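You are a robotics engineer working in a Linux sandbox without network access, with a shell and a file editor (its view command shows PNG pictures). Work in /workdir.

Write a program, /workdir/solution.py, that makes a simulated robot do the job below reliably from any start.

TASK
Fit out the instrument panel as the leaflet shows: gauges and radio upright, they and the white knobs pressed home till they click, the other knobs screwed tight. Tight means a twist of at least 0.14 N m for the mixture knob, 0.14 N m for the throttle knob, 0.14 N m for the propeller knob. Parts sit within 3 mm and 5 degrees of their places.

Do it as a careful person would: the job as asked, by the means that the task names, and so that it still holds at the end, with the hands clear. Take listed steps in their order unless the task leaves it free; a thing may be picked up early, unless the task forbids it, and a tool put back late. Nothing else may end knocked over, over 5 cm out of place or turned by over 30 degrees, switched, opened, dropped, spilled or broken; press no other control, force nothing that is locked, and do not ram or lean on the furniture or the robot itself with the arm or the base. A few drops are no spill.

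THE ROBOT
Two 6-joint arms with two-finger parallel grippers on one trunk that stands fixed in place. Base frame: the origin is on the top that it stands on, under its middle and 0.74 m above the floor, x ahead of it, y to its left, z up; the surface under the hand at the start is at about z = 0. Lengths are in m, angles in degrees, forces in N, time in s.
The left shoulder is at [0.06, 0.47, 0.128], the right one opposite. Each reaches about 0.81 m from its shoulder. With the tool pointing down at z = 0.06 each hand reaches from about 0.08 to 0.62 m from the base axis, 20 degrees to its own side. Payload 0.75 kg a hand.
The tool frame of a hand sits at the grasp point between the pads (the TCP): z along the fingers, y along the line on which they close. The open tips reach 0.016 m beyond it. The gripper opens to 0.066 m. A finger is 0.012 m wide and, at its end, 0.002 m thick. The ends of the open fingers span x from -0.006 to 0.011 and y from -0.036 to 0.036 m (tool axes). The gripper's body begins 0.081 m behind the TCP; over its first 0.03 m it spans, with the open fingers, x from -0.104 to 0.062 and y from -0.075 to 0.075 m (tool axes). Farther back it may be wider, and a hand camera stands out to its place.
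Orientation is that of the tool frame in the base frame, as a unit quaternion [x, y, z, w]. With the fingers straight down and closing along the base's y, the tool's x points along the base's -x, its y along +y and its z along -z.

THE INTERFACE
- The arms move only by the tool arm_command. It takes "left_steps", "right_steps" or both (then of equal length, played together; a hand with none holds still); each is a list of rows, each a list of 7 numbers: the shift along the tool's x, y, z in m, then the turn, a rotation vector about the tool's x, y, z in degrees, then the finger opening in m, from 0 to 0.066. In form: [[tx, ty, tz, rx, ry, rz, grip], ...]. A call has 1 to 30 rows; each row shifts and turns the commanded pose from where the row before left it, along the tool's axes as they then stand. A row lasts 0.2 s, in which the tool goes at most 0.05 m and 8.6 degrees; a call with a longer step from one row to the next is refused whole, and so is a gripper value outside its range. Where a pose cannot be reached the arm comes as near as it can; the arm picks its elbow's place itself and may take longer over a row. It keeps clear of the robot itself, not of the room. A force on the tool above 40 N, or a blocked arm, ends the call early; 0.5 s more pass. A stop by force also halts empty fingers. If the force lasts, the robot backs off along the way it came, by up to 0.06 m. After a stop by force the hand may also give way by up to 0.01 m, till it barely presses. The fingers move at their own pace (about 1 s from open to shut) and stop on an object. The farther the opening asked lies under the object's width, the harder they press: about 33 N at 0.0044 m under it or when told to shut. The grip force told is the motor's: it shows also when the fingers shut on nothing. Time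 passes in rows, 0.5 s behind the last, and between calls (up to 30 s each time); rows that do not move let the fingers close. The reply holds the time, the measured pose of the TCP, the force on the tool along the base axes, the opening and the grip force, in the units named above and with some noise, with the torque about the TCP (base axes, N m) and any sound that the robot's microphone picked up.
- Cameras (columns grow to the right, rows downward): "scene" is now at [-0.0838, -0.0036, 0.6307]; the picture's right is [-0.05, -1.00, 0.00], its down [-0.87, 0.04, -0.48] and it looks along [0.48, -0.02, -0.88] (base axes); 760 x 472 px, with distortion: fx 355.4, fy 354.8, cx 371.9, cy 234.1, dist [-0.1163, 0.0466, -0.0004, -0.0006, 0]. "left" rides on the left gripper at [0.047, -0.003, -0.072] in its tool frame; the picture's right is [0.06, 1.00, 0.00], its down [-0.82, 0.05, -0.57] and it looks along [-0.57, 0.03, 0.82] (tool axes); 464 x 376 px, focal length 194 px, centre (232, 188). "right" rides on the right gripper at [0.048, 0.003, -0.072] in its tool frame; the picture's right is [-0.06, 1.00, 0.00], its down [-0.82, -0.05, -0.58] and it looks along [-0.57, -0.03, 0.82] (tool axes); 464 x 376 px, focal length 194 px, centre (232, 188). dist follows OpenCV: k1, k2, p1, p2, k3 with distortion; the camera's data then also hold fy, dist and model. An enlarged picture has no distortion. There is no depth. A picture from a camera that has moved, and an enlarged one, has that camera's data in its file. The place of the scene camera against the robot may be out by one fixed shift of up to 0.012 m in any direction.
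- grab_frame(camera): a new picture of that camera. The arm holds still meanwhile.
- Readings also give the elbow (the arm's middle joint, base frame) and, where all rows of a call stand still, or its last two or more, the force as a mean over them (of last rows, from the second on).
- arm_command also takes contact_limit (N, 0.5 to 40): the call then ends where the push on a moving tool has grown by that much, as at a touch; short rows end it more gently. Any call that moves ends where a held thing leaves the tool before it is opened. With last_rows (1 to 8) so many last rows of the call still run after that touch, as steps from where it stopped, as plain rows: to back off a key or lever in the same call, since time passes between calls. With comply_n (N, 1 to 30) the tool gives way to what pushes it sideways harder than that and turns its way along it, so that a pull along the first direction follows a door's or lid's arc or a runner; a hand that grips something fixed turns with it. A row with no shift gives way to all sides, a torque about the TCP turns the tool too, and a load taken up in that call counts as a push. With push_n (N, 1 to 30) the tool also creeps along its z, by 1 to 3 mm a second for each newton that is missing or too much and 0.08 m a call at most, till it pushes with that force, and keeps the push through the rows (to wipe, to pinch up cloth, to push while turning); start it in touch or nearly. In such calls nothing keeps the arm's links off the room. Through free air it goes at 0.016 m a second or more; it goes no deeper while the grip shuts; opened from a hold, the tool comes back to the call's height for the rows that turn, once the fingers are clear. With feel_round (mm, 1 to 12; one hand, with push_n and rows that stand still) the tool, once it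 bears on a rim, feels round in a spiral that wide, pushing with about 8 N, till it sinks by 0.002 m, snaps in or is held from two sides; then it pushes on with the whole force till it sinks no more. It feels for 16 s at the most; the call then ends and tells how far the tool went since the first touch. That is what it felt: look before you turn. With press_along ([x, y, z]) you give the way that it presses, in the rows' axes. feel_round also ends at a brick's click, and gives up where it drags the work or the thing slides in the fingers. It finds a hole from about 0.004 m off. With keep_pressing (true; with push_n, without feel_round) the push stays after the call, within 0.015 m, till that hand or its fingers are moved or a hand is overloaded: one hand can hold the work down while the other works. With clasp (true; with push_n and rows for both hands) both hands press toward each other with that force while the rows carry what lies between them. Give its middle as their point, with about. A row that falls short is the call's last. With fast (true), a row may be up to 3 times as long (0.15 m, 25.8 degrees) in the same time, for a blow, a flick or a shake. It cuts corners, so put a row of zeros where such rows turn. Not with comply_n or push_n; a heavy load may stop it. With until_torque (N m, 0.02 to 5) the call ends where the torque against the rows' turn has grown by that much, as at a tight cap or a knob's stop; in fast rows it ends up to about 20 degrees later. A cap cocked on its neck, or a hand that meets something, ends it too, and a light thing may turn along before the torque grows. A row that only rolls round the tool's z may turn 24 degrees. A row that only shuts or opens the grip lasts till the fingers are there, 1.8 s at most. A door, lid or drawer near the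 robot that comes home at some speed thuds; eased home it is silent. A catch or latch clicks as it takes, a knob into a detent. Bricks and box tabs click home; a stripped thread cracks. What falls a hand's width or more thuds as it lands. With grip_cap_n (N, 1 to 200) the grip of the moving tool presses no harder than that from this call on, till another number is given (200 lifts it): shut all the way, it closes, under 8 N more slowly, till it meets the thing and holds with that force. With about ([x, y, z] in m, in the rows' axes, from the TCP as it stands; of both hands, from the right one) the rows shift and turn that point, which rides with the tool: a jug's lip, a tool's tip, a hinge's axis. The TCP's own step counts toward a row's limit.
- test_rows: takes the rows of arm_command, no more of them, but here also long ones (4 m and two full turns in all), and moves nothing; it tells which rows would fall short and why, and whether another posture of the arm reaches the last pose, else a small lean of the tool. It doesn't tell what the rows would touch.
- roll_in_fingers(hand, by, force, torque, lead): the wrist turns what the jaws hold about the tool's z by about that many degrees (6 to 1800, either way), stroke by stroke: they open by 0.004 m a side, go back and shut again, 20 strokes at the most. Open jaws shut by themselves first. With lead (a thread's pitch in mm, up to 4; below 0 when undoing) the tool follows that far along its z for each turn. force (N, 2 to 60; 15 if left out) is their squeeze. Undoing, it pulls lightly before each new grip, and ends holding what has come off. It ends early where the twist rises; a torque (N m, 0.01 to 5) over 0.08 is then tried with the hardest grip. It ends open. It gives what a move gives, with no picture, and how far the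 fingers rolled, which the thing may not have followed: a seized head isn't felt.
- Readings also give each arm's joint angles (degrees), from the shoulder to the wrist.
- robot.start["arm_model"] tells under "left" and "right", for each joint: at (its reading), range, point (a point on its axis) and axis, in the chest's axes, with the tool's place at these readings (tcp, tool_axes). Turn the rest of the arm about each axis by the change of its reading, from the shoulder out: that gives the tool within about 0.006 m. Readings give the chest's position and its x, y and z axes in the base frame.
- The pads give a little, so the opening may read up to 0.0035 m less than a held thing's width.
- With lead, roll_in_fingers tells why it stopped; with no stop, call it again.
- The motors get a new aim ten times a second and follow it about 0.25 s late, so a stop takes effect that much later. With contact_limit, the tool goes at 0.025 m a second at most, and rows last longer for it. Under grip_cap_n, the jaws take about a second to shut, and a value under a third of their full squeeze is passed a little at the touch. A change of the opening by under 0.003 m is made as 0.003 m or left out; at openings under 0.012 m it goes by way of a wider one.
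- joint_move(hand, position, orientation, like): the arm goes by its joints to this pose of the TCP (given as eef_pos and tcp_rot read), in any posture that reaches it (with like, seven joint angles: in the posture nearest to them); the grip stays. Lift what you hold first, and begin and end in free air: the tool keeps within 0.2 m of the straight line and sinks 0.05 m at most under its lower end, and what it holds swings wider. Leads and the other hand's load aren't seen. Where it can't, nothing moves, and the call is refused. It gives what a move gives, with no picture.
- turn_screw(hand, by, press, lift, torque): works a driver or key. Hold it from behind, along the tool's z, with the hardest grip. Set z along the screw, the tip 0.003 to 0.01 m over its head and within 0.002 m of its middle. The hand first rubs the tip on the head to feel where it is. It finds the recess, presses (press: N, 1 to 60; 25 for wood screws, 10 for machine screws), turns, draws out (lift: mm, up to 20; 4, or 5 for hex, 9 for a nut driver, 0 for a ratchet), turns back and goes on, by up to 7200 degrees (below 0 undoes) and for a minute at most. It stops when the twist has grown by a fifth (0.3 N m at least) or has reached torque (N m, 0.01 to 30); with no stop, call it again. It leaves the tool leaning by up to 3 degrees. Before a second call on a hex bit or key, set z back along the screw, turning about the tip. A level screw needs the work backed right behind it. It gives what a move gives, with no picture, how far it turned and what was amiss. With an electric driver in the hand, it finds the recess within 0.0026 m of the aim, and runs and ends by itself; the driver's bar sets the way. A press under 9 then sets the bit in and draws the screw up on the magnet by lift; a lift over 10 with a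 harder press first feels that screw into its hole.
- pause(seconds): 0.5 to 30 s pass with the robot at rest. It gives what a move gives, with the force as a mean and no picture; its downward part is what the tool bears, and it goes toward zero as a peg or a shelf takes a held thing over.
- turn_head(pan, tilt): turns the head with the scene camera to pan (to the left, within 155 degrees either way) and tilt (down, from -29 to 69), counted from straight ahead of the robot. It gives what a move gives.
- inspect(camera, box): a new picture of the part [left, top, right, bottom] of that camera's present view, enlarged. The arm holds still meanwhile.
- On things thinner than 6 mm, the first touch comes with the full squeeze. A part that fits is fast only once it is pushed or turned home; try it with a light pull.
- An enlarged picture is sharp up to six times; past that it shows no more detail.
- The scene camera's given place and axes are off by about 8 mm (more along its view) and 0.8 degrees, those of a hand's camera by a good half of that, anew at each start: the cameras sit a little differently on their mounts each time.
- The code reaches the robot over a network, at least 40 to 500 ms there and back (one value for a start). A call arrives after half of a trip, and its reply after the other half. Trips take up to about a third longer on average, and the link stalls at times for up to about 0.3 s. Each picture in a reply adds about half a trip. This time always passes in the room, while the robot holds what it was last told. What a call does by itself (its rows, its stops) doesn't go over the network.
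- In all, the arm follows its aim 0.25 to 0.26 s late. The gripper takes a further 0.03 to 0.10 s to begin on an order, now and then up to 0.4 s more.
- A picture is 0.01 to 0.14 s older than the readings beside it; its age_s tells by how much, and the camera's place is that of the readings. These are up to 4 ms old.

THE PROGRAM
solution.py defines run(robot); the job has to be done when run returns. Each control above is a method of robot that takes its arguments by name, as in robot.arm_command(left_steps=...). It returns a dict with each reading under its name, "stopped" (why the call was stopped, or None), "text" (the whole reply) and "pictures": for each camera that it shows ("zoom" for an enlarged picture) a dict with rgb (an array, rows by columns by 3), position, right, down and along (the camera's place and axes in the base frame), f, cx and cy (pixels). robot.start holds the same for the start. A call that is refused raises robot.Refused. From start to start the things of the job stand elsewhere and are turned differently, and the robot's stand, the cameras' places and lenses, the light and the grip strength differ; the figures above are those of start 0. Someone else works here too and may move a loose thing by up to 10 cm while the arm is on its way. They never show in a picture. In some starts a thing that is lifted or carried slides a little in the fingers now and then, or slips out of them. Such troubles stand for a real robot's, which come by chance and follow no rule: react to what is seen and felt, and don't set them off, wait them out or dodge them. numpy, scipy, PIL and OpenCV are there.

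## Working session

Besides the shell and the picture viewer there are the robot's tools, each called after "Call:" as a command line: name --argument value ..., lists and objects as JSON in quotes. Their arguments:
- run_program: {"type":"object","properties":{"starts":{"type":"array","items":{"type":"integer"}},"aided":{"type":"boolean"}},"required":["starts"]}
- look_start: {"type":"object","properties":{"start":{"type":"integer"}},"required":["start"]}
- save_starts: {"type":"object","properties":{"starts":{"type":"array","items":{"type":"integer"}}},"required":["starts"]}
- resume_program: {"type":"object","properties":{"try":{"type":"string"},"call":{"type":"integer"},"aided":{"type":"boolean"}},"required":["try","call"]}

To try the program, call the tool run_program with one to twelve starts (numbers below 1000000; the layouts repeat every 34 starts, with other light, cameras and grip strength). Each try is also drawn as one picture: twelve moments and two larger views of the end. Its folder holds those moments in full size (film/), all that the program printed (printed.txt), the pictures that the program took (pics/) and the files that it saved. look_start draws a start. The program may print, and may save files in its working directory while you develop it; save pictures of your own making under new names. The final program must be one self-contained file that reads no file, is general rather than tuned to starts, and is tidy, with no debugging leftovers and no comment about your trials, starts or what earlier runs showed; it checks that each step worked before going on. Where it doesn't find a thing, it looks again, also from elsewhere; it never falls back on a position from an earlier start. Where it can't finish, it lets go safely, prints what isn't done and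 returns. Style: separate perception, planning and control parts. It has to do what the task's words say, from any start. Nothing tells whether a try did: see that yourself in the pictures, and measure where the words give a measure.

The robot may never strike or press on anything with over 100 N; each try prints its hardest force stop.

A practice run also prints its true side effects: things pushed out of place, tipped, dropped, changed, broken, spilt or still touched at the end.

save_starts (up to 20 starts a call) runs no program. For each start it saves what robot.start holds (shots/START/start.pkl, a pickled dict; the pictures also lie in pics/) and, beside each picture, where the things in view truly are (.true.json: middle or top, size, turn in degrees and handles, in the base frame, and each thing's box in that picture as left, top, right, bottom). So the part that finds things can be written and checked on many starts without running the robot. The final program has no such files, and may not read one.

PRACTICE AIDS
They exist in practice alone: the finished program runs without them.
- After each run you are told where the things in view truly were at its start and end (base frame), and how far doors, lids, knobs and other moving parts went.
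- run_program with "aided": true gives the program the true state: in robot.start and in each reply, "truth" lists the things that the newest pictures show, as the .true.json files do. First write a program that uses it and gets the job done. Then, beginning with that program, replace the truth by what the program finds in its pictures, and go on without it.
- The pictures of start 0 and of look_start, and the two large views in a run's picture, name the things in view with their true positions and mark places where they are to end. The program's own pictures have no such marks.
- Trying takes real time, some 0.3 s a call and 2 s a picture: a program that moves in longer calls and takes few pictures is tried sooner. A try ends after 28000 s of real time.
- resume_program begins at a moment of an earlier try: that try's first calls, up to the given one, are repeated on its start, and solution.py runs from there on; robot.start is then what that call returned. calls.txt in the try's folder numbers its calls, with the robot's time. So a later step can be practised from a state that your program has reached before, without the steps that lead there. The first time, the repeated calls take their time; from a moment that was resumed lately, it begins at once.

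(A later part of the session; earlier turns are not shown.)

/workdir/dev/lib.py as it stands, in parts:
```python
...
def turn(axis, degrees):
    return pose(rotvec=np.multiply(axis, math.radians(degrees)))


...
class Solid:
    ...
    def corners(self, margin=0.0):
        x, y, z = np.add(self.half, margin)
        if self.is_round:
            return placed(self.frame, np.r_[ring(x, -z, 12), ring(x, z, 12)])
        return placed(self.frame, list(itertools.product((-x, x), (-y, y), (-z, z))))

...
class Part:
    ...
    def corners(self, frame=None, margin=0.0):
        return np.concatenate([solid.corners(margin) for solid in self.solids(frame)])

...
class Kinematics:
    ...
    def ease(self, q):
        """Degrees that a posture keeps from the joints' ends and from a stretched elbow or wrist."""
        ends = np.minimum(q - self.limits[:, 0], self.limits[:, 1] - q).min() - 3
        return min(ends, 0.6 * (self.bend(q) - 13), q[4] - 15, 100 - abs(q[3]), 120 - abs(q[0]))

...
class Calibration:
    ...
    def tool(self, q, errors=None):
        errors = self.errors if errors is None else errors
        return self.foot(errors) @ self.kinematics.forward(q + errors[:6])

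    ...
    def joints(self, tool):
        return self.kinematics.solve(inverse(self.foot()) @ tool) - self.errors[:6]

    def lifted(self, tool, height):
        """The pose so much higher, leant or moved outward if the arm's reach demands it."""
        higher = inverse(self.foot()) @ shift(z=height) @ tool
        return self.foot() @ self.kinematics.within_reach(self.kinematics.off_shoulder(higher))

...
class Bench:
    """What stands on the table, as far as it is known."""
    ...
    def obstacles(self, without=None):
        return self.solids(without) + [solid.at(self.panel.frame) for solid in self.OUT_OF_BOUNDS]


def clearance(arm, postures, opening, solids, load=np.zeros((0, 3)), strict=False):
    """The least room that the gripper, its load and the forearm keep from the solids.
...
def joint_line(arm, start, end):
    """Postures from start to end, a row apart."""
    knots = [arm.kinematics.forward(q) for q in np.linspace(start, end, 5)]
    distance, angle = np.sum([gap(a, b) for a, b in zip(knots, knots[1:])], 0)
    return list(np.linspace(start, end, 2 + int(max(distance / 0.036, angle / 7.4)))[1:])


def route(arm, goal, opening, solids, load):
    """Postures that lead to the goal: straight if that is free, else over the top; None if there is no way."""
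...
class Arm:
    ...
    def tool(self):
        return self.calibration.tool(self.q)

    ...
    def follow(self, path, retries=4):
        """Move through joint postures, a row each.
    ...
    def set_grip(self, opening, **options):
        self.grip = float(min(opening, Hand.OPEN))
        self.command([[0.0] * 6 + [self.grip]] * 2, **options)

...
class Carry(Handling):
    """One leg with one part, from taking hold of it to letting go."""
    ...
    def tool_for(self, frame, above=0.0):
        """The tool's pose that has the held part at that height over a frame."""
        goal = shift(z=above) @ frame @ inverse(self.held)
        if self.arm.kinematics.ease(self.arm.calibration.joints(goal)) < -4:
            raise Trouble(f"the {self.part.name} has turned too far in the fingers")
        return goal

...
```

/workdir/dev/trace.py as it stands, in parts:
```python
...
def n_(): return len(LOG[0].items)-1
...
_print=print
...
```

```bash
cd /workdir; cat src/70_scout.py; cat dev/sab.py; grep -c strays runs/046*/trace.txt; ls runs/045_start209/pics | sed -n 1,200p | grep -E '^(22[0-9]|23[0-9])' | grep png
```

```text
# ======================================================================================
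# Control: looking round, handling the parts, and the job as a whole
# ======================================================================================

class Scout:
    """Takes the cameras where they can see, and keeps the bench's knowledge fresh."""

    PATCHES = [(np.array([x, y, 0.0]), (0.36, 0.5)) for x in (0.12, 0.47) for y in (-0.44, 0, 0.44)]

    def __init__(self, robot, arms, bench):
        self.head, self.arms, self.bench = Head(robot), arms, bench
        bench.panel.frame = find_panel(self.head.sight(robot.start["pictures"]["scene"]))

    def park(self, but=None):
        for arm in self.arms:
            aside = shift(0.27, math.copysign(0.5, arm.kinematics.shoulder[1]), 0.3) @ FINGERS_DOWN
            if arm is not but and gap(arm.tool, aside)[0] > 0.05:
                arm.travel(aside, self.bench.obstacles() + [Bench.CLUTTER])

    def bring(self, arm, goal):
        """Take an empty hand to a pose, with the other arm out of the way."""
        self.park(but=arm)
        arm.travel(goal, self.bench.obstacles() + [Bench.CLUTTER])

    def find_fixtures(self):
        self.park()
        panel, spread = self.bench.panel, (0.01, 0.01, 0.015, 1, 1, 3)
        for pan in (0, 15, -15):
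            whole = self.head.face(pan)
            panel.frame = find_panel(whole)
            fit = panel.measure([self.head.look(panel.solids()[0].corners(0.02))], panel.frame, 0.015, spread)
            if fit.agreeing >= 15:
                panel.frame = self.head.level_by(fit.frame)
                score, foot = find_leaflet(whole)
                if score > 0.3:
                    self.bench.set_leaflet(foot)
                    return
        raise Trouble("the panel and the leaflet were not both found")

    def calibrate(self, arm):
        """Learn the arm's errors from views of the panel with the wrist in different postures."""
        panel, calibration, sights = self.bench.panel, arm.calibration, []
        for twist, tilt in ((0, 0), (90, -20), (90, 20), (-90, 20), (-90, -20), (45, 10), (-45, 10), (0, 20)):
            tool = panel_view(arm, self.bench, twist, tilt)
            if tool is not None and len(sights) < 5:
                with contextlib.suppress(Trouble):
                    self.bring(arm, tool)
                    sight, reach = arm.look(), 0.03 if sights else 0.05
                    fit = panel.measure([sight], panel.frame, reach, (0.015, 0.015, 0.008, 3, 3, 3))
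                    if fit.agreeing >= 8 and fit.share > 0.7:
                        calibration.panel_views.append((arm.q, *calibration.weighed(sight, fit)))
                        calibration.learn(panel.frame)
                        sights.append(sight)
        if len(sights) < 3:
            raise Trouble(f"the {arm.hand} hand's camera does not see the panel")
        for sight in sights:
            calibration.see_tips(sight, arm.opening)
        calibration.learn(panel.frame)

    def survey(self):
        """Find the loose parts anew with the scene camera."""
        self.park()
        self.head.face(0)
        views = [(self.head.look(box(*extent, 0, 0.05).at(pose(centre)).corners()), centre, extent)
                 for centre, extent in self.PATCHES]
        loose = [part for part in self.bench.parts if not self.bench.seats(part)]
        for part in loose:
            if part.frame is not None:
                part.frame, part.leads = None, [part.frame[:3, 3]]
        arms = [solid for arm in self.arms for solid in arm.solids()]
        for part in loose:
            part.frame = find_part(part, views, self.bench.solids() + arms)
        for part in loose:
            part.leads = part.leads + find_strays(part, views, self.bench.solids() + arms) if part.frame is None else []

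    def search_panel(self, part):
        """Look for a part on the panel, in its place or beside it."""
        panel = self.bench.panel
        views = [(self.head.look(panel.solids()[0].corners(0.04)), panel.frame[:3, 3], (0.3, 0.38))]
        others = self.bench.robot + self.bench.leaflet + [solid for arm in self.arms for solid in arm.solids()]
        others += [solid for like in self.bench.parts if isinstance(like, type(part)) and self.bench.seats(like)
                   for solid in like.solids()]
        part.frame = find_part(part, views, others, [panel.frame @ part.home])
        if part.frame is None:
            part.leads += find_strays(part, views, others + panel.openings() + self.bench.part_solids())

    def follow_leads(self, part):
        leads, part.leads = part.leads, []
        for spot in leads:
            if part.frame is None:
                self.look_round(part, spot * (1, 1, 0))

    def look_round(self, part, spot):
        """Look for a part round a spot with the hands' cameras; it may have tumbled."""
        panel, solids, sights = self.bench.panel, self.bench.solids(), []
        centres = spot + lattice(3, 3, 0.08).reshape(-1, 3)
        centres[:, 2] = 0.033 + Panel.HEIGHT * (panel.solids()[0].distance(centres + 0.01 * Z) < 0)
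        views = views_of(self.arms, spot + 0.04 * Z, self.bench.obstacles() + [post(0.1, 0, 0.1, *spot[:2])])
        for arm, tool in itertools.islice(views, 5 if part.FACE_SIZE else 1):
            with contextlib.suppress(Trouble):
                self.bring(arm, tool)
                sights.append(arm.look(post(0.14, 0.02, 0.06, *spot[:2]).corners()))
                part.frame = find_askew(part, sights[-1], centres) if part.FACE_SIZE else None
                if part.frame is None:
                    part.frame = find_part(part, [(sights[-1], spot, (0.26, 0.26))], solids)
                if part.frame is not None:
                    return
        if isinstance(part, Gauge):
            on_panel = spot + Panel.HEIGHT * Z, "black", panel.openings() + self.bench.part_solids()
            part.frame = find_tumbled(part, sights, [(spot, "any", solids), on_panel])

    def sweep(self, part):
        """Look for a part with the hands' cameras, first where the panel and the arms hide the table from the head."""
        panel = self.bench.panel.frame
        hidden = [placed(panel, (x, Panel.DEPTH / 2 + 0.03, -Panel.HEIGHT)) for x in (0.11, 0, -0.11)]
        hidden += [np.array([0.14, y, 0]) for y in (0.6, -0.6)]
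        elsewhere = [np.array([x, panel[1, 3] + y, 0]) for y in (-0.44, -0.22, 0, 0.22, 0.44) for x in (0.1, 0.3, 0.5)]
        for target in [spot for spot in hidden if abs(spot[1] - panel[1, 3]) < 0.6] + elsewhere:
            for arm, tool in itertools.islice(views_of(self.arms, target, self.bench.obstacles()), 1):
                with contextlib.suppress(Trouble):
                    self.bring(arm, tool)
                    views = [(arm.look(), target, (0.28, 0.28))]
                    for missing in self.bench.parts:
                        if missing.frame is None:
                            missing.frame = find_part(missing, views, self.bench.solids())
                    part.leads = find_strays(part, views, self.bench.solids())
                    self.follow_leads(part)
            if part.frame is not None:
                return

    def locate(self, part):
        for search in (self.follow_leads, lambda _: self.survey(), self.search_panel, self.follow_leads, self.sweep):
            if part.frame is None:
                search(part)
        if part.frame is None:
            raise Trouble(f"the {part.name} is nowhere to be seen")

    def panel_seen_by(self, arm, load=()):
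        """The panel's pose as this hand's camera has it from here, which cancels the arm's own error."""
        sight, panel = arm.look(), self.bench.panel
        sight.hide(self.bench.part_solids() + list(load))
        return panel.measure([sight], panel.frame, 0.002, (0.001,) * 3 + (0.15,) * 3).frame
# sabotage: drop each gauge / the radio once, tipped
SAB={}; _co=Carry.carry_over
def carry_over(s,frame,above):
    if s.part.name in SAB or isinstance(s.part,Knob): return _co(s,frame,above)
    SAB[s.part.name]=1; arm=s.arm; B=s.bench
    rng=np.random.default_rng(int(abs(B.panel.frame[1,3])*1e5)%1000+len(SAB))
    goal=arm.calibration.lifted(s.tool_for(frame),above); solids=B.obstacles(s.part)+[Bench.CLUTTER]; load=s.part.corners(s.held)
    path=route(arm,arm.calibration.joints(goal),arm.grip,solids,load)
    k=int(rng.integers(len(path)//3,len(path)+1)); arm.follow(path[:max(k,1)])
    for _ in range(40):
        a=rng.uniform(0,6.28); t=turn((math.cos(a),math.sin(a),0),rng.uniform(25,50))@arm.tool; t[:3,3]=arm.tool[:3,3]+0.012*Z
        q=arm.calibration.joints(t)
        if arm.kinematics.ease(q)>3 and abs(q-arm.q).max()<70 and clearance(arm,[q],0.066,solids,load)>0.005: arm.follow(joint_line(arm,arm.q,q)); break
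    arm.set_grip(s.grasp.opening); arm.set_grip(0); _print(n_(),'DROP',s.part.name,arm.tool[:3,3].round(3))
    raise Trouble('sabotage')
Carry.carry_over=carry_over
runs/046_start161/trace.txt:0
runs/046_start178/trace.txt:0
runs/046_start183/trace.txt:0
runs/046_start209/trace.txt:0
runs/046_start281/trace.txt:0
221_left.png
222_zoom.png
225_zoom.png
227_zoom.png
233_zoom.png
235_zoom.png
```

```bash
cd /workdir; cat src/75_carry.py src/80_job.py
```

```text
class Handling:
    """What one hand does with one part."""

    def __init__(self, part, arm, scout, planner):
        self.part, self.arm, self.scout, self.planner, self.bench = part, arm, scout, planner, scout.bench
        arm.heard.clear()

    def measure(self, frames, reach, spread):
        """The part's pose near one of some frames, from an enlarged picture."""
        fit = self.part.best_fit(self.arm.look(self.part.corners(frames[0], 0.004 + reach)), frames, reach, spread)
        if not self.part.is_shown_by(fit):
            raise Trouble(f"the {self.part.name} is not where the hand expects it")
        return fit.frame

    def check_seat(self):
        """See that the part sits in its place; gives the panel's pose as this hand has it."""
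        part, panel = self.part, self.scout.panel_seen_by(self.arm)
        part.frame, part.fast = None, self.has_clicked()
        seen = self.measure([panel @ part.home], 0.005, part.seat_doubt)
        part.frame = self.bench.panel.frame @ inverse(panel) @ seen
        if not self.bench.seats(part):
            raise Trouble(f"the {part.name} does not sit in its place")
        return panel

    def has_clicked(self):
        """Whether the part is fast, going by the last sound from it; a part that has snapped in may pop out again."""
        sounds = [sound for sound in self.arm.heard if any(word in sound for word in ("snap", "click", "pop"))]
        return "pop" not in sounds[-1] if sounds else self.part.fast

    def press_till_click(self, forces):
        here = self.arm.q.copy()
        for force in forces:
            if not self.has_clicked():
                self.arm.press(here, force)
        self.arm.relax()


class Pressing(Handling):
    """Pressing a seated part home with the shut fingertips of the hand that stands best for it."""

    def __init__(self, part, scout, planner):
        arm, self.touch = planner.presser(part)
        super().__init__(part, arm, scout, planner)

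    def run(self):
        arm, panel = self.arm, self.bench.panel.frame
        self.planner.avoid(arm, self.touch)
        arm.grip = 0.0
        self.scout.bring(arm, arm.calibration.lifted(self.touch, 0.03))
        touch = self.scout.panel_seen_by(arm) @ inverse(panel) @ self.touch
        proud = max(0.0, (self.part.frame - panel @ self.part.home)[2, 3])
        arm.glide(shift(z=proud + 0.008) @ touch)
        arm.settle(shift(z=proud + 0.007) @ touch, point=(0, 0, Hand.TIP))
        arm.glide(shift(z=-0.003) @ touch, 0.004)
        self.press_till_click((17, 25, 33, 41, 48))
        arm.rise(0.05)
        arm.set_grip(0.04)
        arm.reset_aim()
        self.check_seat()
        if not self.part.fast:
            raise Trouble(f"the {self.part.name} does not click home")


class Carry(Handling):
    """One leg with one part, from taking hold of it to letting go."""

    # Sideways offsets at which a part is offered again when it does not go in.
    OFFSETS = [(0, 0), (0, 0), (0.001, 0), (-0.001, 0), (0, 0.001), (0, -0.001)]

    def __init__(self, part, leg, scout, planner):
        super().__init__(part, leg.arm, scout, planner)
        self.leg, self.grasp = leg, leg.grasp
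        self.held = None  # The part's pose in the tool's frame.
        self.on_panel = self.bench.seats(part)
        self.attempt = 0

    def run(self):
        where = self.leg.start
        try:
            if self.on_panel:
                return self.tighten(self.return_to_knob())
            self.pick_up()
            where = self.leg.end
            if not self.leg.ends_home:
                self.put_down(self.leg.end)
            elif isinstance(self.part, ScrewKnob):
                self.tighten(self.offer(self.thread_catches))
            else:
                self.offer(self.snaps_in)
                self.let_go()
                self.check_seat()
        except Exception:
            self.planner.avoid(self.arm, where @ self.grasp.frame)
            with contextlib.suppress(Trouble):
                self.give_up()
            if self.part.frame is None and not self.on_panel:
                self.part.leads = [self.arm.tool[:3, 3]]
            raise

    def pick_up(self):
        arm, part, grasp = self.arm, self.part, self.grasp
        self.hover(self.leg.start)
        self.spot(self.leg.start, 0.006, 0.004, 3)
        arm.glide(arm.calibration.lifted(part.frame @ grasp.frame, 0.022))
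        self.spot(part.frame, 0.003, 0.0015, 1)
        goal = part.frame @ grasp.frame
        if not arm.glide(goal, 0.01) or all(arm.settle(goal, 0.0008, 3, (0, 0, Hand.TIP)) > 0.004 for _ in range(2)):
            raise Trouble(f"the fingers do not get round the {part.name}")
        self.held, part.frame, part.fast = inverse(arm.tool) @ part.frame, None, False
        arm.set_grip(0)
        self.regauge()
        arm.rise(Planner.LIFT)
        self.regauge()

    def hover(self, frame):
        self.arm.grip = self.grasp.opening
        self.scout.bring(self.arm, self.arm.calibration.lifted(frame @ self.grasp.frame, Planner.LIFT))

    def spot(self, frame, reach, metres, degrees):
        """Measure the part where it lies, and see that the leg still suits it."""
        part = self.part
        try:
            part.frame = self.measure(part.lookalikes(frame), reach, part.doubt(frame, metres, degrees))
        except Trouble:
            part.decoys.append(frame)
            part.frame = None
            raise
        if gap(part.frame, frame)[1] > 45 or self.bench.seats(part):
            raise Trouble(f"the {part.name} lies otherwise than it seemed")

    def check_grip(self):
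        if not -min(0.0052, self.grasp.width / 2) < self.arm.opening - self.grasp.width < 0.004:
            self.held = None
            raise Trouble(f"the fingers do not hold the {self.part.name}")

    def regauge(self):
        """Measure how the part sits in the fingers now; it may have slid, or swung about their closing line."""
        self.check_grip()
        pads = shift(z=Hand.TIP - 0.005)
        swings = [pads @ turn(Y, angle) @ inverse(pads) for angle in (0, 7, -7, 15, -15, 25, -25)]
        frame = self.measure([self.arm.tool @ swing @ self.held for swing in swings], 0.005, self.part.loose_doubt)
        self.held = inverse(self.arm.tool) @ frame

    def tool_for(self, frame, above=0.0):
        """The tool's pose that has the held part at that height over a frame."""
        goal = shift(z=above) @ frame @ inverse(self.held)
        if self.arm.kinematics.ease(self.arm.calibration.joints(goal)) < -4:
            raise Trouble(f"the {self.part.name} has turned too far in the fingers")
        return goal

    def carry_over(self, frame, above):
        solids = self.bench.obstacles(self.part) + [Bench.CLUTTER]
        self.arm.travel(self.arm.calibration.lifted(self.tool_for(frame), above), solids, self.part.corners(self.held))
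        self.regauge()

    def let_go(self):
        arm = self.arm
        self.part.frame, self.held = arm.tool @ self.held, None
        arm.set_grip(self.grasp.opening, grip_cap_n=200)
        arm.glide(arm.calibration.lifted(arm.tool @ shift(z=-0.05), 0.01))
        arm.reset_aim()

    def put_down(self, place):
        self.carry_over(place, 0.05)
        self.arm.glide(self.tool_for(place, 0.008))
        self.regauge()
        self.arm.glide(self.tool_for(place, -0.002), 0.004)
        self.arm.relax()
        self.let_go()
        self.part.frame = place

    def offer(self, goes_on):
        """Offer the part at its place until a test says that it is on; gives its home."""
        self.carry_over(self.leg.end, self.part.entry + 0.02)
        self.arm.heard.clear()
        for self.attempt, offset in enumerate(self.OFFSETS):
            home = self.line_up(offset)
            if goes_on(home):
                self.on_panel = True
                return home
            self.arm.relax()
            self.arm.rise(max(0.0, (home - self.arm.tool @ self.held)[2, 3] + self.part.entry + 0.012))
            self.regauge()
        raise Trouble(f"the {self.part.name} does not go on")

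    def line_up(self, offset):
        """Hold the part just over its hole or shaft; gives its home as seen from here."""
        arm, part = self.arm, self.part
        on_panel = inverse(self.bench.panel.frame) @ self.leg.end
        lead_in = self.dipped(-0.002) @ shift(z=0.003) if isinstance(part, Radio) else np.eye(4)
        if lean_of(self.grasp.frame @ self.held) > part.MOST_PIVOT:
            raise Trouble(f"the {part.name} has swung in the fingers")
        arm.glide(self.tool_for(self.leg.end @ lead_in, part.entry + 0.005), 0.008)
        for _ in range(3):
            home = self.scout.panel_seen_by(arm, part.solids(arm.tool @ self.held)) @ shift(*offset) @ on_panel
            arm.settle(self.tool_for(home @ lead_in, part.entry + 0.004), 0.0005, 6, self.foot)
            self.regauge()
            miss = placed(arm.tool, self.foot) - placed(home @ lead_in, -part.height * Z)
            if np.linalg.norm(miss[:2]) < 0.0007:
                break
        return home

    def dipped(self, slide):
        """The radio's pose against its home with one end lower, and slid by so much toward that end.

        The end away from the shoulder goes first, since the arm levels it on the way down.
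        """
        outward = (self.leg.end[:3, 3] - self.arm.kinematics.shoulder) @ self.leg.end[:3, 0]
        end = math.copysign(1, outward) * (-1 if self.attempt % 3 == 2 else 1)
        foot = shift(z=-self.part.height)
        return shift(x=end * slide) @ foot @ turn(Y, 3.5 * end) @ inverse(foot)

    @property
    def foot(self):
        """The middle of the held part's underside, in the tool's frame."""
        return placed(self.held, -self.part.height * Z)

    def lies_below(self, height, home):
        """Whether the held part is in line with its home and less than so high. In touch it is not always seen well."""
        self.check_grip()
        with contextlib.suppress(Trouble):
            self.regauge()
        frame = self.arm.tool @ self.held
        off = (frame - home)[:3, 3]
        return off[2] < height and np.linalg.norm(off[:2]) < self.part.MOST_ASIDE and lean_of(frame) < 6

    def snaps_in(self, home):
        """Lower the part into its hole or onto its shaft, and press it."""
        if not (self.slides_in(home) if isinstance(self.part, Radio) else self.drops_in(home)):
            return False
        # A knob is all but home by now, and a glide is too coarse for what is left.
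        if not self.has_clicked() and not isinstance(self.part, Knob):
            self.arm.glide(self.tool_for(home, -0.001), 0.006)
        self.press_till_click((10, 17, 24))
        return self.has_clicked() or self.lies_below(self.part.most_proud, home)

    def slides_in(self, home):
        """Put the radio's lower end into the slot and slide it up to the slot's end, so that the other end fits."""
        for slide in (-0.002, 0.0025):
            self.arm.nudge(self.tool_for(home @ self.dipped(slide), self.part.entry - 0.002), self.foot)
        return self.sinks(home)

    def drops_in(self, home):
        """Lower the part, and feel round if it lands on the rim."""
        if self.sinks(home):
            return True
        if lean_of(self.arm.tool @ self.held) > 6:
            return False
        self.arm.feel_round()
        return self.sinks(home)

    def sinks(self, home):
        """Whether the part follows the hand down past the rim, stage by stage."""
        for aim, least in self.part.ENTRY_STAGES:
            if (self.arm.tool @ self.held - home)[2, 3] > self.part.entry - least - 0.002:
                self.arm.nudge(self.tool_for(home, self.part.entry - aim), self.foot)
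            if not self.lies_below(self.part.entry - least, home):
                return False
        return True

    def thread_catches(self, home):
        """Press the knob on, turn it and try it with a light pull."""
        arm = self.arm
        arm.nudge(self.tool_for(home, ScrewKnob.THREAD - 0.005), self.foot)
        arm.twist(160, until_torque=0.15)
        arm.glide(shift(z=0.009) @ arm.tool, 0.003)
        return self.lies_below(ScrewKnob.THREAD + 0.004, home)

    def return_to_knob(self):
        """Put the open fingers round a knob that sits on its thread; gives its home."""
        self.hover(self.leg.end)
        home = self.check_seat() @ inverse(self.bench.panel.frame) @ self.leg.end
        if not self.arm.glide(home @ self.grasp.frame, 0.01):
            raise Trouble(f"the fingers do not get round the {self.part.name}")
        return home

    def tighten(self, home):
        """Run the knob down stroke by stroke with a light grip, and end with a slow, firm twist against its stop."""
        arm = self.arm
        arm.relax()
        for count in range(14):
            self.regrip(home, -160, 15)
            if not self.stroke(160, until_torque=0.12) or count >= ScrewKnob.STROKES:
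                self.regrip(home, min(arm.twist_angle, 120), 200)
                if not self.stroke(arm.twist_angle + 28, 1.0, until_torque=ScrewKnob.TORQUE):
                    self.part.fast = True
                    self.let_go()
                    self.check_seat()
                    return
        raise Trouble(f"the {self.part.name} does not get tight")

    def stroke(self, *twist, **limit):
        """Twist the held knob. False where its stop ends the twist."""
        finished = self.arm.twist(*twist, **limit)
        self.check_grip()
        if not finished and "torque" not in self.arm.stopped:
            raise Trouble(f"the hand was stopped while it turned the {self.part.name}")
        return finished

    def regrip(self, home, angle, squeeze):
        """Open the fingers, roll them to an angle, centre them on the knob and shut them again."""
        arm = self.arm
        arm.set_grip(self.grasp.width + 0.011)
        arm.twist(angle)
        goal = swung(arm.tool, -Z)
        goal[:3, 3] = placed(home, self.grasp.frame[:3, 3])
        arm.settle(goal, 0.0012, 3)
        arm.set_grip(0, grip_cap_n=squeeze)
        self.held = inverse(arm.tool) @ home
        self.check_grip()

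    def give_up(self):
        """After trouble: stand what is carried on the table, and take the hand clear."""
        arm = self.arm
        arm.relax()
        if self.held is not None and not self.on_panel and arm.opening > 0.6 * self.grasp.width:
            return self.put_aside()
        if arm.opening > 0.003:
            arm.set_grip(max(arm.opening, self.grasp.opening), grip_cap_n=200)
        arm.rise(max(0.0, (0.16 if self.on_panel else 0.12) - arm.tool[2, 3]))
        arm.set_grip(self.grasp.opening, grip_cap_n=200)
        arm.reset_aim()
        if self.on_panel:
            self.check_seat()

    def put_aside(self):
        """Set the part down at the nearest free place, or else where it came from."""
        arm, part = self.arm, self.part
        arm.rise(max(0.0, 0.1 - part.corners(arm.tool @ self.held)[:, 2].min()))
        arm.reset_aim()
        place = self.planner.place_for(part, arm, replace(self.grasp, frame=inverse(self.held)), arm.tool @ self.held)
        goal = self.leg.start @ self.grasp.frame if place is None else place @ inverse(self.held)
        with contextlib.suppress(Trouble):
            arm.travel(arm.calibration.lifted(goal, 0.05), self.bench.obstacles(part), part.corners(self.held))
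            arm.glide(shift(z=-0.002) @ goal, 0.008)
            arm.relax()
        self.let_go()
        part.frame = None
class Job:
    STEPS, REPEATS = 16, 4  # The most steps spent on a part, and the most that may end in the same trouble.

    def __init__(self, robot):
        self.robot = robot
        self.arms = [Arm(robot, hand) for hand in ("left", "right")]
        self.bench = Bench(self.arms)
        self.scout = Scout(robot, self.arms, self.bench)
        self.planner = Planner(self.bench, self.arms)

    def prepare(self):
        for arm in self.arms:
            arm.reset_aim()
        self.scout.find_fixtures()
        for arm in self.arms:
            self.scout.calibrate(arm)
        self.bench.place_robot(self.arms)
        self.scout.survey()

    def is_done(self, part):
        return part.fast and self.bench.seats(part)

    def step(self, part):
        """Do the next thing that the part needs."""
        self.scout.locate(part)
        if self.is_done(part):
            return
        if self.bench.seats(part) and not isinstance(part, ScrewKnob):
            return Pressing(part, self.scout, self.planner).run()
        leg = self.planner.next_leg(part)
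        if leg is None:
            part.frame, part.leads = None, [part.frame[:3, 3]]
            raise Trouble(f"no hand can take the {part.name}")
        Carry(part, leg, self.scout, self.planner).run()

    def fit(self, part):
        """Work on a part until it is fast in its place. Gives what is amiss, or None."""
        radio = next(other for other in self.bench.parts if isinstance(other, Radio))
        if isinstance(part, PushKnob) and not self.bench.seats(radio):
            return "the radio is not in"
        troubles = ["it does not stay where it is put"]
        for _ in range(self.STEPS):
            try:
                self.step(part)
            except Exception as trouble:
                troubles.append(str(trouble))
                print("Trouble:", trouble)
            if self.is_done(part):
                return None
            if troubles.count(troubles[-1]) == self.REPEATS:
                break
        return troubles[-1]

    def work(self):
        try:
            self.prepare()
        except Trouble as trouble:
            print("Nothing is done:", trouble)
            return
        for part in self.bench.parts:
            amiss = self.fit(part)
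            print(f"Not done: the {part.name}: {amiss}" if amiss else f"Fitted the {part.name}")
        with contextlib.suppress(Trouble):
            self.scout.park()


def run(robot):
    Job(robot).work()
```

```bash
cd /workdir/dev; cat > sab2.py <<'EOF'
# sabotage: drop each gauge / the radio once, tipped, early in the carry, and notice it late
SAB={}; _co=Carry.carry_over
def carry_over(s,frame,above):
    if s.part.name in SAB or isinstance(s.part,Knob) or not s.leg.ends_home: return _co(s,frame,above)
    SAB[s.part.name]=1; arm=s.arm; B=s.bench
    rng=np.random.default_rng(int(abs(B.panel.frame[1,3])*1e5)%1000+len(SAB))
    goal=arm.calibration.lifted(s.tool_for(frame),above); solids=B.obstacles(s.part)+[Bench.CLUTTER]; load=s.part.corners(s.held)
    path=route(arm,arm.calibration.joints(goal),arm.grip,solids,load)
    k=int(rng.integers(1,max(2,len(path)//3))); arm.follow(path[:max(k,1)])
    for _ in range(40):
        a=rng.uniform(0,6.28); t=turn((math.cos(a),math.sin(a),0),rng.uniform(35,60))@arm.tool; t[:3,3]=arm.tool[:3,3]+0.03*Z
        q=arm.calibration.joints(t)
        if arm.kinematics.ease(q)>3 and abs(q-arm.q).max()<70 and clearance(arm,[q],0.066,solids,load)>0.005: arm.follow(joint_line(arm,arm.q,q)); break
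    arm.set_grip(s.grasp.opening); arm.set_grip(0); _print(n_(),'DROP',s.part.name,arm.tool[:3,3].round(3))
    return _co(s,frame,above)
Carry.carry_over=carry_over
EOF
cat build.py; grep -n "strays" *.py | head
```

```text
# build.py            -> dev/lib.py only
# build.py final      -> solution.py = src
# build.py dev [only=a,b] [resume=RUN:CALL] [extra.py ...]
import sys,glob,os,pickle,base64
os.chdir('/workdir')
parts=[open(f).read().strip('\n') for f in sorted(glob.glob('src/*.py'))]
def join(ps): return '\n\n\n'.join(ps)+'\n'
open('dev/lib.py','w').write(join(parts))
if len(sys.argv)>1:
    for a in sys.argv[1:]:
        if a=='dev': parts.append(open('dev/trace.py').read())
        elif a.startswith('only='): parts.append('ONLY=%r'%a[5:].split(','))
        elif a.startswith('resume='):
            r,c=a[7:].split(':'); d=glob.glob(f'runs/{r}*')[0]; S=pickle.load(open(d+'/states.pkl','rb'))
            b=base64.b64encode(S[int(c)]).decode(); parts.append('BASE[0]=%s\nSTATE="""\n%s"""'%(c,'\n'.join(b[i:i+100] for i in range(0,len(b),100))))
        elif a!='final': parts.append(open('dev/'+a).read())
    open('solution.py','w').write(join(parts))
e8.py:3:sub('35_finding.py','''def find_askew(''','''def find_strays(part, views, others):
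e8.py:20:                part.leads += find_strays(part, views, self.bench.solids() + arms)
e8.py:28:            part.leads += find_strays(part, views, others + panel.openings() + self.bench.part_solids())
e8.py:47:                    part.leads = find_strays(part, views, self.bench.solids())
final_a.py:788:        """The hand strays most along the arm; fingers that close that way keep the knob from swinging."""
final_b.py:789:        """The hand strays most along the arm; fingers that close that way keep the knob from swinging."""
final_c.py:794:        """The hand strays most along the arm; fingers that close that way keep the knob from swinging."""
final_d.py:794:        """The hand strays most along the arm; fingers that close that way keep the knob from swinging."""
lib.py:794:        """The hand strays most along the arm; fingers that close that way keep the knob from swinging."""
lib.py:968:def find_strays(part, views, others):
```

```bash
cd /workdir/dev; cat trace.py; cat tt.sh; cat rl.py
```

```text
# ---- dev layer: logging, tracing, part subsets, resume ----
import pickle, time, traceback, copyreg
np.set_printoptions(precision=4,suppress=True,linewidth=170)
ONLY=None; STATE=None; SIGHTS=[]; MOVES=[]; LOG=[]; TR=[]; STATES={}; BASE=[0]
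class Log:
    def __init__(s,robot):
        s.r=robot; s.items=[('start',{},s.strip(robot.start))]; s.Refused=robot.Refused; s.start=robot.start; s.truth={}; s.keep(robot.start); s.time=0
    def keep(s,r):
        for t in r.get('truth',[]) or []: s.truth[t['name']]=t
        s.time=r.get('time',getattr(s,'time',0))
    def strip(s,r):
        d=dict(r); d['pictures']={c:{k:v for k,v in p.items() if k!='rgb'} for c,p in r.get('pictures',{}).items()}
        return d
    def __getattr__(s,name):
        f=getattr(s.r,name)
        def g(**kw):
            t=time.time()
            r=f(**kw); d=s.strip(r); d['real']=time.time()-t
            s.items.append((name,kw,d)); s.keep(r)
            e=[l for l in r.get('text','').split('\n') if l.startswith(('heard','stopped')) and 'None' not in l] if name!='grab_frame' else []
            if r.get('heard') or r.get('stopped'): tr('      !',r.get('heard'),str(r.get('stopped')).split(';')[0].replace('(the readings are from after the stop)','')[:110])
            return r
        return g
    def save(s):
        for n,o in(('log',s.items),('sights',SIGHTS),('moves',MOVES),('states',STATES)): pickle.dump(o,open(n+'.pkl','wb'))
        open('trace.txt','w').write('\n'.join(TR)+'\n')
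def n_(): return len(LOG[0].items)-1
def tr(*a): TR.append('%4d '%n_()+' '.join(str(x) for x in a))
def mm(T): v=six(T); return '['+' '.join('%.1f'%x for x in np.r_[v[:3]*1000,np.degrees(v[3:])])+']'
def at(T): return None if T is None else '(%.0f %.0f %.1f y%.0f l%.1f)'%(*(T[:3,3]*1000),yaw_of(T),lean_of(T))
def dw(a,b):
    d=a@inverse(b); return '['+' '.join('%.1f'%x for x in np.r_[(a-b)[:3,3]*1000,np.degrees(six(d)[3:])])+']'
def wrap(cls,name,before=None,after=None):
    f=getattr(cls,name)
    def g(self,*a,**k):
        if before: before(self,*a,**k)
        r=f(self,*a,**k)
        if after: after(self,r,*a,**k)
        return r
    setattr(cls,name,g)
wrap(Arm,'look',after=lambda s,r,*a,**k: SIGHTS.append(dict(call=n_(),hand=s.hand,frame=r.frame,tool=s.tool,q=s.q,opening=s.opening)))
wrap(Head,'look',after=lambda s,r,*a,**k: SIGHTS.append(dict(call=n_(),frame=r.frame)))
wrap(Arm,'send',after=lambda s,r,aims,**o: MOVES.append(dict(call=n_(),hand=s.hand,aim=aims[-1],q=s.q,tool=s.tool,way=s.way.copy(),ok=r,opt=o,n=len(aims))))
def force(arm): return np.round(LOG[0].items[-1][2].get(arm.hand+'_wrist_force',[0]),0)
wrap(Arm,'settle',after=lambda s,r,goal,*a,**k: tr('      settle',dw(s.tool,goal)))
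wrap(Arm,'nudge',after=lambda s,r,goal,*a,**k: NUDGE and tr('       nudge',dw(s.tool,goal),force(s)))
NUDGE=False
wrap(Arm,'travel',after=lambda s,r,goal,*a,**k: tr('      travel',s.hand,at(goal@FINGERS_DOWN),dw(s.tool,goal)))
wrap(Arm,'press',after=lambda s,r,q,f: tr('      press',f,force(s),at(s.tool@FINGERS_DOWN)))
wrap(Arm,'feel_round',after=lambda s,r: tr('      felt',LOG[0].items[-1][2].get('the %s tool went since the first touch'%s.hand)))
wrap(Arm,'set_grip',after=lambda s,r,o,**k: tr('      grip',round(o,4),'->',s.opening))
wrap(Arm,'twist',after=lambda s,r,a,*b,**k: tr('      twist',round(a),'->',round(s.twist_angle,1),k,at(s.tool@FINGERS_DOWN)))
def _m(s,r,sights,frame,reach,spread):
    if len(TR) and DEPTH[0]==0: tr('      measure',s.name,'%.1f/%.1f'%(r.agreeing,r.in_view),at(r.frame),'moved',dw(r.frame,frame)); SIGHTS[-1].setdefault('fits',[]).append((s.name,frame,r.frame))
DEPTH=[0]; FITS=[]
wrap(Part,'measure',after=lambda s,r,*a: FITS.append(r))
_cm=Handling.measure
def cm(s,frames,reach,spread):
    FITS.clear()
    try: return _cm(s,frames,reach,spread)
    finally:
        if FITS: _m(s.part,max(FITS,key=lambda f:f.merit(frames[0])),None,frames[0],reach,spread)
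Handling.measure=cm
_fp=find_part
def find_part(part,*a):
    DEPTH[0]+=1
    try: r=_fp(part,*a)
    finally: DEPTH[0]-=1
    T=[t for t in (LOG[0].items[-1][2].get('truth') or [])+list(LOG[0].truth.values()) if t['name'].split()[0]==part.name.split()[0] and 'radio knob'!=t['name']]
    tr('    found',part.name,at(r),'truth',(T[0]['centre'],T[0]['yaw']) if T else ''); SIGHTS[-1].setdefault('fits',[]).append((part.name,r,r))
    return r
wrap(Scout,'panel_seen_by',after=lambda s,r,*a,**k: tr('      panel',dw(r,s.bench.panel.frame)))
wrap(Scout,'find_fixtures',after=lambda s,r: tr('panel',at(s.bench.panel.frame),'leaflet',at(s.bench.leaflet[1].frame)))
wrap(Scout,'calibrate',after=lambda s,r,a: tr('calibrated',a.hand,a.calibration.errors[:6].round(1),(a.calibration.errors[6:14]*1000).round(1),np.degrees(a.calibration.errors[14:]).round(1),'res %.1f'%(1000*max(np.linalg.norm(six(inverse(a.calibration.tool(q)@a.calibration.camera_on_tool()@v)@s.bench.panel.frame)[:3]) for q,v,w in a.calibration.panel_views))))
wrap(Pressing,'run',before=lambda s: tr('    press_on_face'))
wrap(Handling,'check_seat',before=lambda s: tr('    check_seat'),after=lambda s,r: tr('      seat',dw(s.part.frame,s.bench.panel.frame@s.part.home)))
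for _n in('survey','sweep','search_panel','look_round'): wrap(Scout,_n,before=lambda s,*a,_n=_n: tr('  '+_n,*[np.round(x,3) for x in a[1:]]))
wrap(Carry,'run',before=lambda s: tr('  LEG',s.part.name,s.arm.hand,'tilt',s.grasp.tilt,'w',s.grasp.width,'merit %.0f'%s.leg.merit,at(s.leg.start),'->',at(s.leg.end),'home' if s.leg.ends_home else ''))
for _n in [n for n,v in vars(Carry).items() if callable(v) and not n.startswith('_') and n not in('run','measure','regauge','check_grip','tool_for','has_clicked','lies_below','regrip','offer','stroke','spot','hover','sinks','dipped')]:
    wrap(Carry,_n,before=lambda s,*a,_n=_n,**k: tr('    '+_n))
wrap(Carry,'lies_below',after=lambda s,r,h,home: tr('      over home',dw(s.arm.tool@s.held,home)))
def state(job):
    A=[{k:v for k,v in vars(a).items() if k not in('robot','calibration','kinematics')} for a in job.arms]
    C=[{k:v for k,v in vars(a.calibration).items() if k!='kinematics'} for a in job.arms]
    st=dict(job.robot.start); st.pop('truth',None)
    st['pictures']={c:dict(p,rgb=None,shape=np.shape(p['rgb'])) for c,p in st['pictures'].items()}
    return pickle.dumps(dict(arms=A,cal=C,start=st,panel=job.bench.panel.frame,leaflet=[vars(s) for s in job.bench.leaflet],parts=[(p.frame,p.fast) for p in job.bench.parts],head=job.scout.head.error))
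_fit=Job.fit
def fit(self,part):
    if ONLY and part.name.split()[0] not in ONLY or self.is_done(part): return None if self.is_done(part) else 'skipped'
    STATES[n_()+BASE[0]]=state(self); tr('PART',part.name,'call',n_()+BASE[0],'t=%.0f'%LOG[0].time,'real %.0f'%(time.time()-T0)); r=_fit(self,part); LOG[0].save(); return r
Job.fit=fit
_step=Job.step
def step(self,part):
    try: return _step(self,part)
    except Trouble: raise
    except Exception: _print(traceback.format_exc()[-900:]); raise
Job.step=step
_fa=find_askew
def find_askew(part,*a):
    r=_fa(part,*a); T=[t for t in (LOG[0].items[-1][2].get('truth') or []) if t['name'].split()[0]==part.name.split()[0] and 'radio knob'!=t['name']]
    tr('    askew',part.name,at(r),'truth',(T[0]['centre'],T[0]['yaw'],T[0]['tilt']) if T else ''); return r
_ft=find_tumbled
def find_tumbled(part,*a):
    r=_ft(part,*a); tr('    tumbled',part.name,at(r)); return r
_fs=find_strays
def find_strays(part,*a):
    r=_fs(part,*a)
    if r: tr('    strays',part.name,[x.round(3) for x in r])
    return r
_print=print
def print(*a):
    tr('PRINT',*a)
    if 'skipped' not in str(a) and 'Fitted' not in str(a): _print(n_(),*a)
T0=time.time(); _run=run
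def run(robot):
    R=Log(robot); LOG.append(R)
    if STATE:
        S=pickle.loads(base64.b64decode(STATE)); R.start=S['start']
        for p in R.start['pictures'].values(): p['rgb']=np.zeros(p['shape'],np.uint8)
        _fpan=find_panel; globals()['find_panel']=lambda s:S['panel']
        def prepare(job):
            globals()['find_panel']=_fpan
            for a,A,C in zip(job.arms,S['arms'],S['cal']):
                vars(a).update(A); vars(a.calibration).update(C); e=a.calibration.errors
                if len(e)==15: a.calibration.errors=np.r_[e[:9],0,0,e[9:]]
            job.bench.place_robot(job.arms); job.bench.leaflet=[Solid(**s) for s in S['leaflet']]; job.scout.head.error=S['head']
            for p,(f,k) in zip(job.bench.parts,S['parts']): p.frame,p.fast=f,k
        Job.prepare=prepare
    try: _run(R)
    finally: tr('END t=%.0f'%R.time,'real %.0f'%(time.time()-T0)); R.save()
#!/bin/bash
# tt.sh RUN FROM TO [grep -v pattern]
awk -v a=$2 -v b=$3 '$1+0>=a && $1+0<=b' /workdir/runs/$1*/trace.txt | grep -v -E "${4:-found|  panel|grip 0|carry_over|pick_up|let_go|line_up}" | cut -c1-${W:-130} | sed 's/  */ /g'
# run loader: R=Run('010_start0'); R.pic(call) -> picture dict ; R.sight(call)
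from common import load,mont,pickle,glob,os,sys
from lib import *
import __main__, lib
for _n in ("Solid","Fit","Grasp"): setattr(__main__,_n,getattr(lib,_n))
np.set_printoptions(precision=4,suppress=True,linewidth=180)
def mm(T): v=six(T); return np.r_[v[:3]*1000,np.degrees(v[3:])].round(2)
def ex(text): return [l for l in text.split('\n') if not l.startswith(('left_','right_','chest','head pan','left joints','right joints'))]
class Run:
    def __init__(s,name):
        s.dir=glob.glob(f'/workdir/runs/{name}*')[0]; s.L=pickle.load(open(s.dir+'/log.pkl','rb'))
        fs=[f[:-4] for f in sorted(glob.glob(s.dir+'/pics/*.png'),key=lambda f:int(os.path.basename(f).split('_')[0]))]
        calls=[i for i,(n,k,d) in enumerate(s.L) if i and d['pictures']]; fs=fs[len(fs)-len(calls):]
        s.files=dict(zip(calls,fs)); s.S={d['call']:d for d in pickle.load(open(s.dir+'/sights.pkl','rb'))}
    def pic(s,c): return load(s.files[c])
    def img(s,c): return cv2.imread(s.files[c]+'.png')
    def sight(s,c,mask=True):
        d=s.S[c]; return Sight(s.pic(c),d['frame'],[placed(d['tool'],p) for p in Hand.fingers(d['opening'])] if mask and 'tool' in d else ())
    def show(s,calls,cols=4,scale=1,path='/workdir/tmp/m.png'):
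        ims=[]
        for c in calls:
            c=min(s.files,key=lambda k:abs(k-c)); i=s.img(c)
            if i.shape[1]>500: i=cv2.resize(i,(604,376),interpolation=cv2.INTER_AREA)[:,70:534].copy()
            cv2.putText(i,str(c),(4,18),0,0.6,(255,0,255),2); ims.append(i)
        mont(ims,cols,path,scale)
def draw(sight,solids,crop=None,size=300,col=(0,255,0),img=None):
    im=np.ascontiguousarray(sight.rgb[...,::-1].astype(np.uint8)) if img is None else img
    im=(im*(0.7+0.3*sight.clear[...,None])).astype(np.uint8)
    px=sight.project(np.concatenate([s.corners() for s in solids]) if crop is None else crop); c=(px.min(0)+px.max(0))/2; r=(px.max(0)-px.min(0)).max()*0.7; k=size/2/r
    M=np.array([[k,0,size/2-k*c[0]],[0,k,size/2-k*c[1]]]); im=cv2.warpAffine(im,M,(size,size),flags=cv2.INTER_CUBIC)
    for s in solids:
        p=sight.project(s.corners())@M[:,:2].T+M[:,2]; cv2.polylines(im,[cv2.convexHull((p*16).astype(np.int32))],True,col,1,cv2.LINE_AA,4)
    return im
if __name__=='__main__':
    R=Run(sys.argv[1]); a=sys.argv[2:]
    if len(a)==1 and '-' in a[0]: lo,hi=map(int,a[0].split('-')); calls=[c for c in R.files if lo<=c<=hi]
    else: calls=list(map(int,a))
    n=len(calls); R.show(calls,min(n,4 if n<=12 else 6),0.85 if n<=8 else 0.7 if n<=12 else 0.55)
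```

```bash
cd /workdir/dev; python3 build.py dev only=airspeed,altitude,climb,radio sab2.py; W=150 ./tt.sh 046_start281 540 640 'found|  panel|line_up'
```

```text
 540 measure mixture knob 9.3/9.9 (215 -180 106.5 y152 l0.4) moved [1.7 -0.0 -0.1 0.0 0.0 -0.0]
 547 settle [0.5 0.2 -0.2 -0.4 0.3 -0.3]
 548 measure mixture knob 9.3/9.7 (216 -180 105.8 y152 l0.4) moved [1.5 -0.3 -0.2 0.0 -0.1 0.0]
 548 thread_catches
 550 twist 160 -> 159.2 {'until_torque': 0.15} (212 -180 102.4 y-99 l1.3)
 552 measure mixture knob 8.9/9.5 (214 -179 99.8 y-99 l0.6) moved [1.3 1.6 -0.9 0.3 0.5 -0.0]
 552 over home [0.1 1.3 5.6 -0.7 0.1 108.9]
 552 tighten
 554 grip 0.0387 -> 0.0385
 555 twist -160 -> -159.6 {} (214 -180 106.3 y-140 l1.5)
 556 settle [0.0 -0.4 -0.4 0.7 -1.7 0.2]
 557 grip 0 -> 0.0266
 558 twist 160 -> 159.6 {'until_torque': 0.12} (212 -180 96.6 y-99 l2.0)
 559 grip 0.0387 -> 0.0382
 560 twist -160 -> -159.3 {} (213 -181 96.4 y-140 l1.7)
 561 settle [-0.1 -0.7 0.3 0.3 -1.6 0.5]
 562 grip 0 -> 0.0263
 563 twist 160 -> 159.2 {'until_torque': 0.12} (212 -180 99.6 y-98 l1.6)
 564 grip 0.0387 -> 0.0382
 565 twist -160 -> -159.3 {} (213 -179 100.5 y-140 l1.7)
 566 settle [0.9 -0.2 -0.4 0.7 -1.7 0.5]
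 567 grip 0 -> 0.027
 568 twist 160 -> 159.2 {'until_torque': 0.12} (212 -180 96.6 y-99 l1.8)
 569 grip 0.0387 -> 0.0385
 570 twist -160 -> -159.3 {} (215 -181 96.8 y-140 l1.9)
 573 settle [0.5 0.9 0.5 0.8 -1.9 -0.0]
 574 grip 0 -> 0.0274
 575 twist 160 -> 159.1 {'until_torque': 0.12} (213 -180 99.6 y-99 l1.3)
 576 grip 0.0387 -> 0.0392
 577 twist -160 -> -159.5 {} (215 -180 100.2 y-140 l1.6)
 577 settle [0.9 0.0 1.5 0.4 -1.6 -0.0]
 578 grip 0 -> 0.027
 579 twist 160 -> 159.2 {'until_torque': 0.12} (213 -179 100.3 y-99 l1.4)
 580 grip 0.0387 -> 0.0389
 581 twist -160 -> -159.2 {} (215 -180 100.5 y-140 l1.8)
 584 settle [0.6 0.7 -0.0 0.8 -1.9 -0.2]
 585 grip 0 -> 0.027
 586 twist 160 -> 158.6 {'until_torque': 0.12} (212 -179 98.6 y-98 l1.8)
 587 grip 0.0387 -> 0.0392
 588 twist -160 -> -159.2 {} (214 -178 99.4 y-140 l2.3)
 590 settle [-0.4 0.7 -0.3 0.8 -1.7 -0.1]
 591 grip 0 -> 0.0263
 592 ! None stopped in row 6 (right hand): the torque grew by the amount asked
 592 twist 160 -> -56.7 {'until_torque': 0.12} (223 -194 99.0 y117 l3.5)
 592 give_up
 594 grip 0.0417 -> 0.0421
 595 check_seat
 597 measure mixture knob 11.5/12.0 (214 -181 95.2 y-90 l0.2) moved [0.6 -0.8 0.5 0.2 0.1 -0.0]
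 597 seat [0.6 -0.8 0.5 0.2 0.1 -0.0]
 597 PRINT Trouble: the fingers do not hold the mixture knob
 597 LEG mixture knob right tilt 0 w 0.0277 merit 30 (214 -181 94.5 y62 l0.2) -> (213 -180 94.0 y122 l0.0) home
 597 return_to_knob
 598 travel right (213 -180 158.5 y122 l0.0) [1.8 -1.0 -0.6 -0.1 -0.1 -0.3]
 598 check_seat
 600 measure mixture knob 11.5/12.0 (214 -181 95.1 y-90 l0.2) moved [0.5 -0.7 0.5 0.3 0.0 0.0]
 600 seat [0.5 -0.7 0.5 0.3 0.0 0.0]
 601 tighten
 603 grip 0.0387 -> 0.0392
 604 twist -160 -> -159.5 {} (210 -179 97.0 y-141 l0.6)
 605 settle [-0.3 -0.9 -0.8 -0.5 0.5 0.2]
 606 grip 0 -> 0.0266
 607 ! None stopped in row 3 (right hand): the torque grew by the amount asked
 607 twist 160 -> -145.0 {'until_torque': 0.12} (214 -180 99.1 y-156 l0.6)
 608 grip 0.0387 -> 0.0385
 609 twist -145 -> -146.4 {} (214 -180 99.0 y-155 l0.7)
 609 settle [0.7 0.0 -0.0 -0.4 0.5 0.0]
 610 grip 0 -> 0.0263
 611 twist -119 -> -121.4 {'until_torque': 0.26} (215 -180 98.8 y-180 l0.7)
 612 grip 0.0387 -> 0.0385
 613 twist -160 -> -161.0 {} (214 -180 98.5 y-140 l0.7)
 613 settle [0.0 0.2 -0.5 -0.2 0.7 -0.0]
 614 grip 0 -> 0.0266
 615 ! None stopped in row 3 (right hand): the torque grew by the amount asked
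 615 twist 160 -> -147.4 {'until_torque': 0.12} (215 -179 98.8 y-154 l0.4)
 616 grip 0.0387 -> 0.0385
 617 twist -147 -> -149.8 {} (214 -179 98.9 y-151 l0.4)
 617 settle [0.6 0.6 -0.1 -0.2 0.3 -0.0]
 618 grip 0 -> 0.0263
 619 twist -122 -> -126.6 {'until_torque': 0.26} (215 -180 98.9 y-174 l0.5)
 620 grip 0.0387 -> 0.0392
 621 twist -160 -> -162.4 {} (214 -180 98.9 y-139 l0.5)
 621 settle [-0.2 0.2 -0.1 -0.2 0.5 -0.0]
 622 grip 0 -> 0.0266
 623 ! None stopped in row 3 (right hand): the torque grew by the amount asked
 623 twist 160 -> -143.9 {'until_torque': 0.12} (214 -180 99.1 y-157 l0.4)
 624 grip 0.0387 -> 0.0385
 625 twist -144 -> -144.9 {} (214 -180 99.0 y-156 l0.4)
 625 settle [0.7 0.0 -0.0 -0.2 0.3 -0.0]
 626 grip 0 -> 0.0263
 627 twist -117 -> -119.5 {'until_torque': 0.26} (215 -181 98.9 y178 l0.4)
 628 grip 0.0387 -> 0.0385
 629 twist -160 -> -160.6 {} (214 -180 99.0 y-140 l0.6)
 629 settle [-0.2 0.0 -0.0 -0.3 0.5 -0.0]
 630 grip 0 -> 0.0266
 631 ! None stopped in row 3 (right hand): the torque grew by the amount asked
 631 twist 160 -> -140.6 {'until_torque': 0.12} (215 -180 99.2 y-160 l0.3)
 632 grip 0.0387 -> 0.0385
 633 twist -141 -> -141.6 {} (214 -180 99.3 y-159 l0.4)
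 633 settle [0.7 0.1 0.3 -0.3 0.2 0.0]
 634 grip 0 -> 0.0263
 635 ! None stopped in row 28 (right hand): the torque grew by the amount asked
 635 twist -114 -> -117.6 {'until_torque': 0.26} (215 -181 98.9 y177 l0.3)
 635 let_go
 636 grip 0.0417 -> 0.0414
 638 check_seat
 640 measure mixture knob 11.7/12.0 (215 -180 95.1 y-90 l0.3) moved [0.9 -0.2 0.8 -0.2 0.2 -0.0]
 640 seat [0.9 -0.2 0.8 -0.2 0.2 -0.0]
 640 PRINT Fitted the mixture knob
 640 PART propeller knob call 640 t=985 real 938
 640 LEG propeller knob right tilt 12 w 0.0277 merit 29 (175 -380 20.2 y38 l0.0) -> (200 -320 20.0 y-13 l0.0) 
 640 pick_up
```

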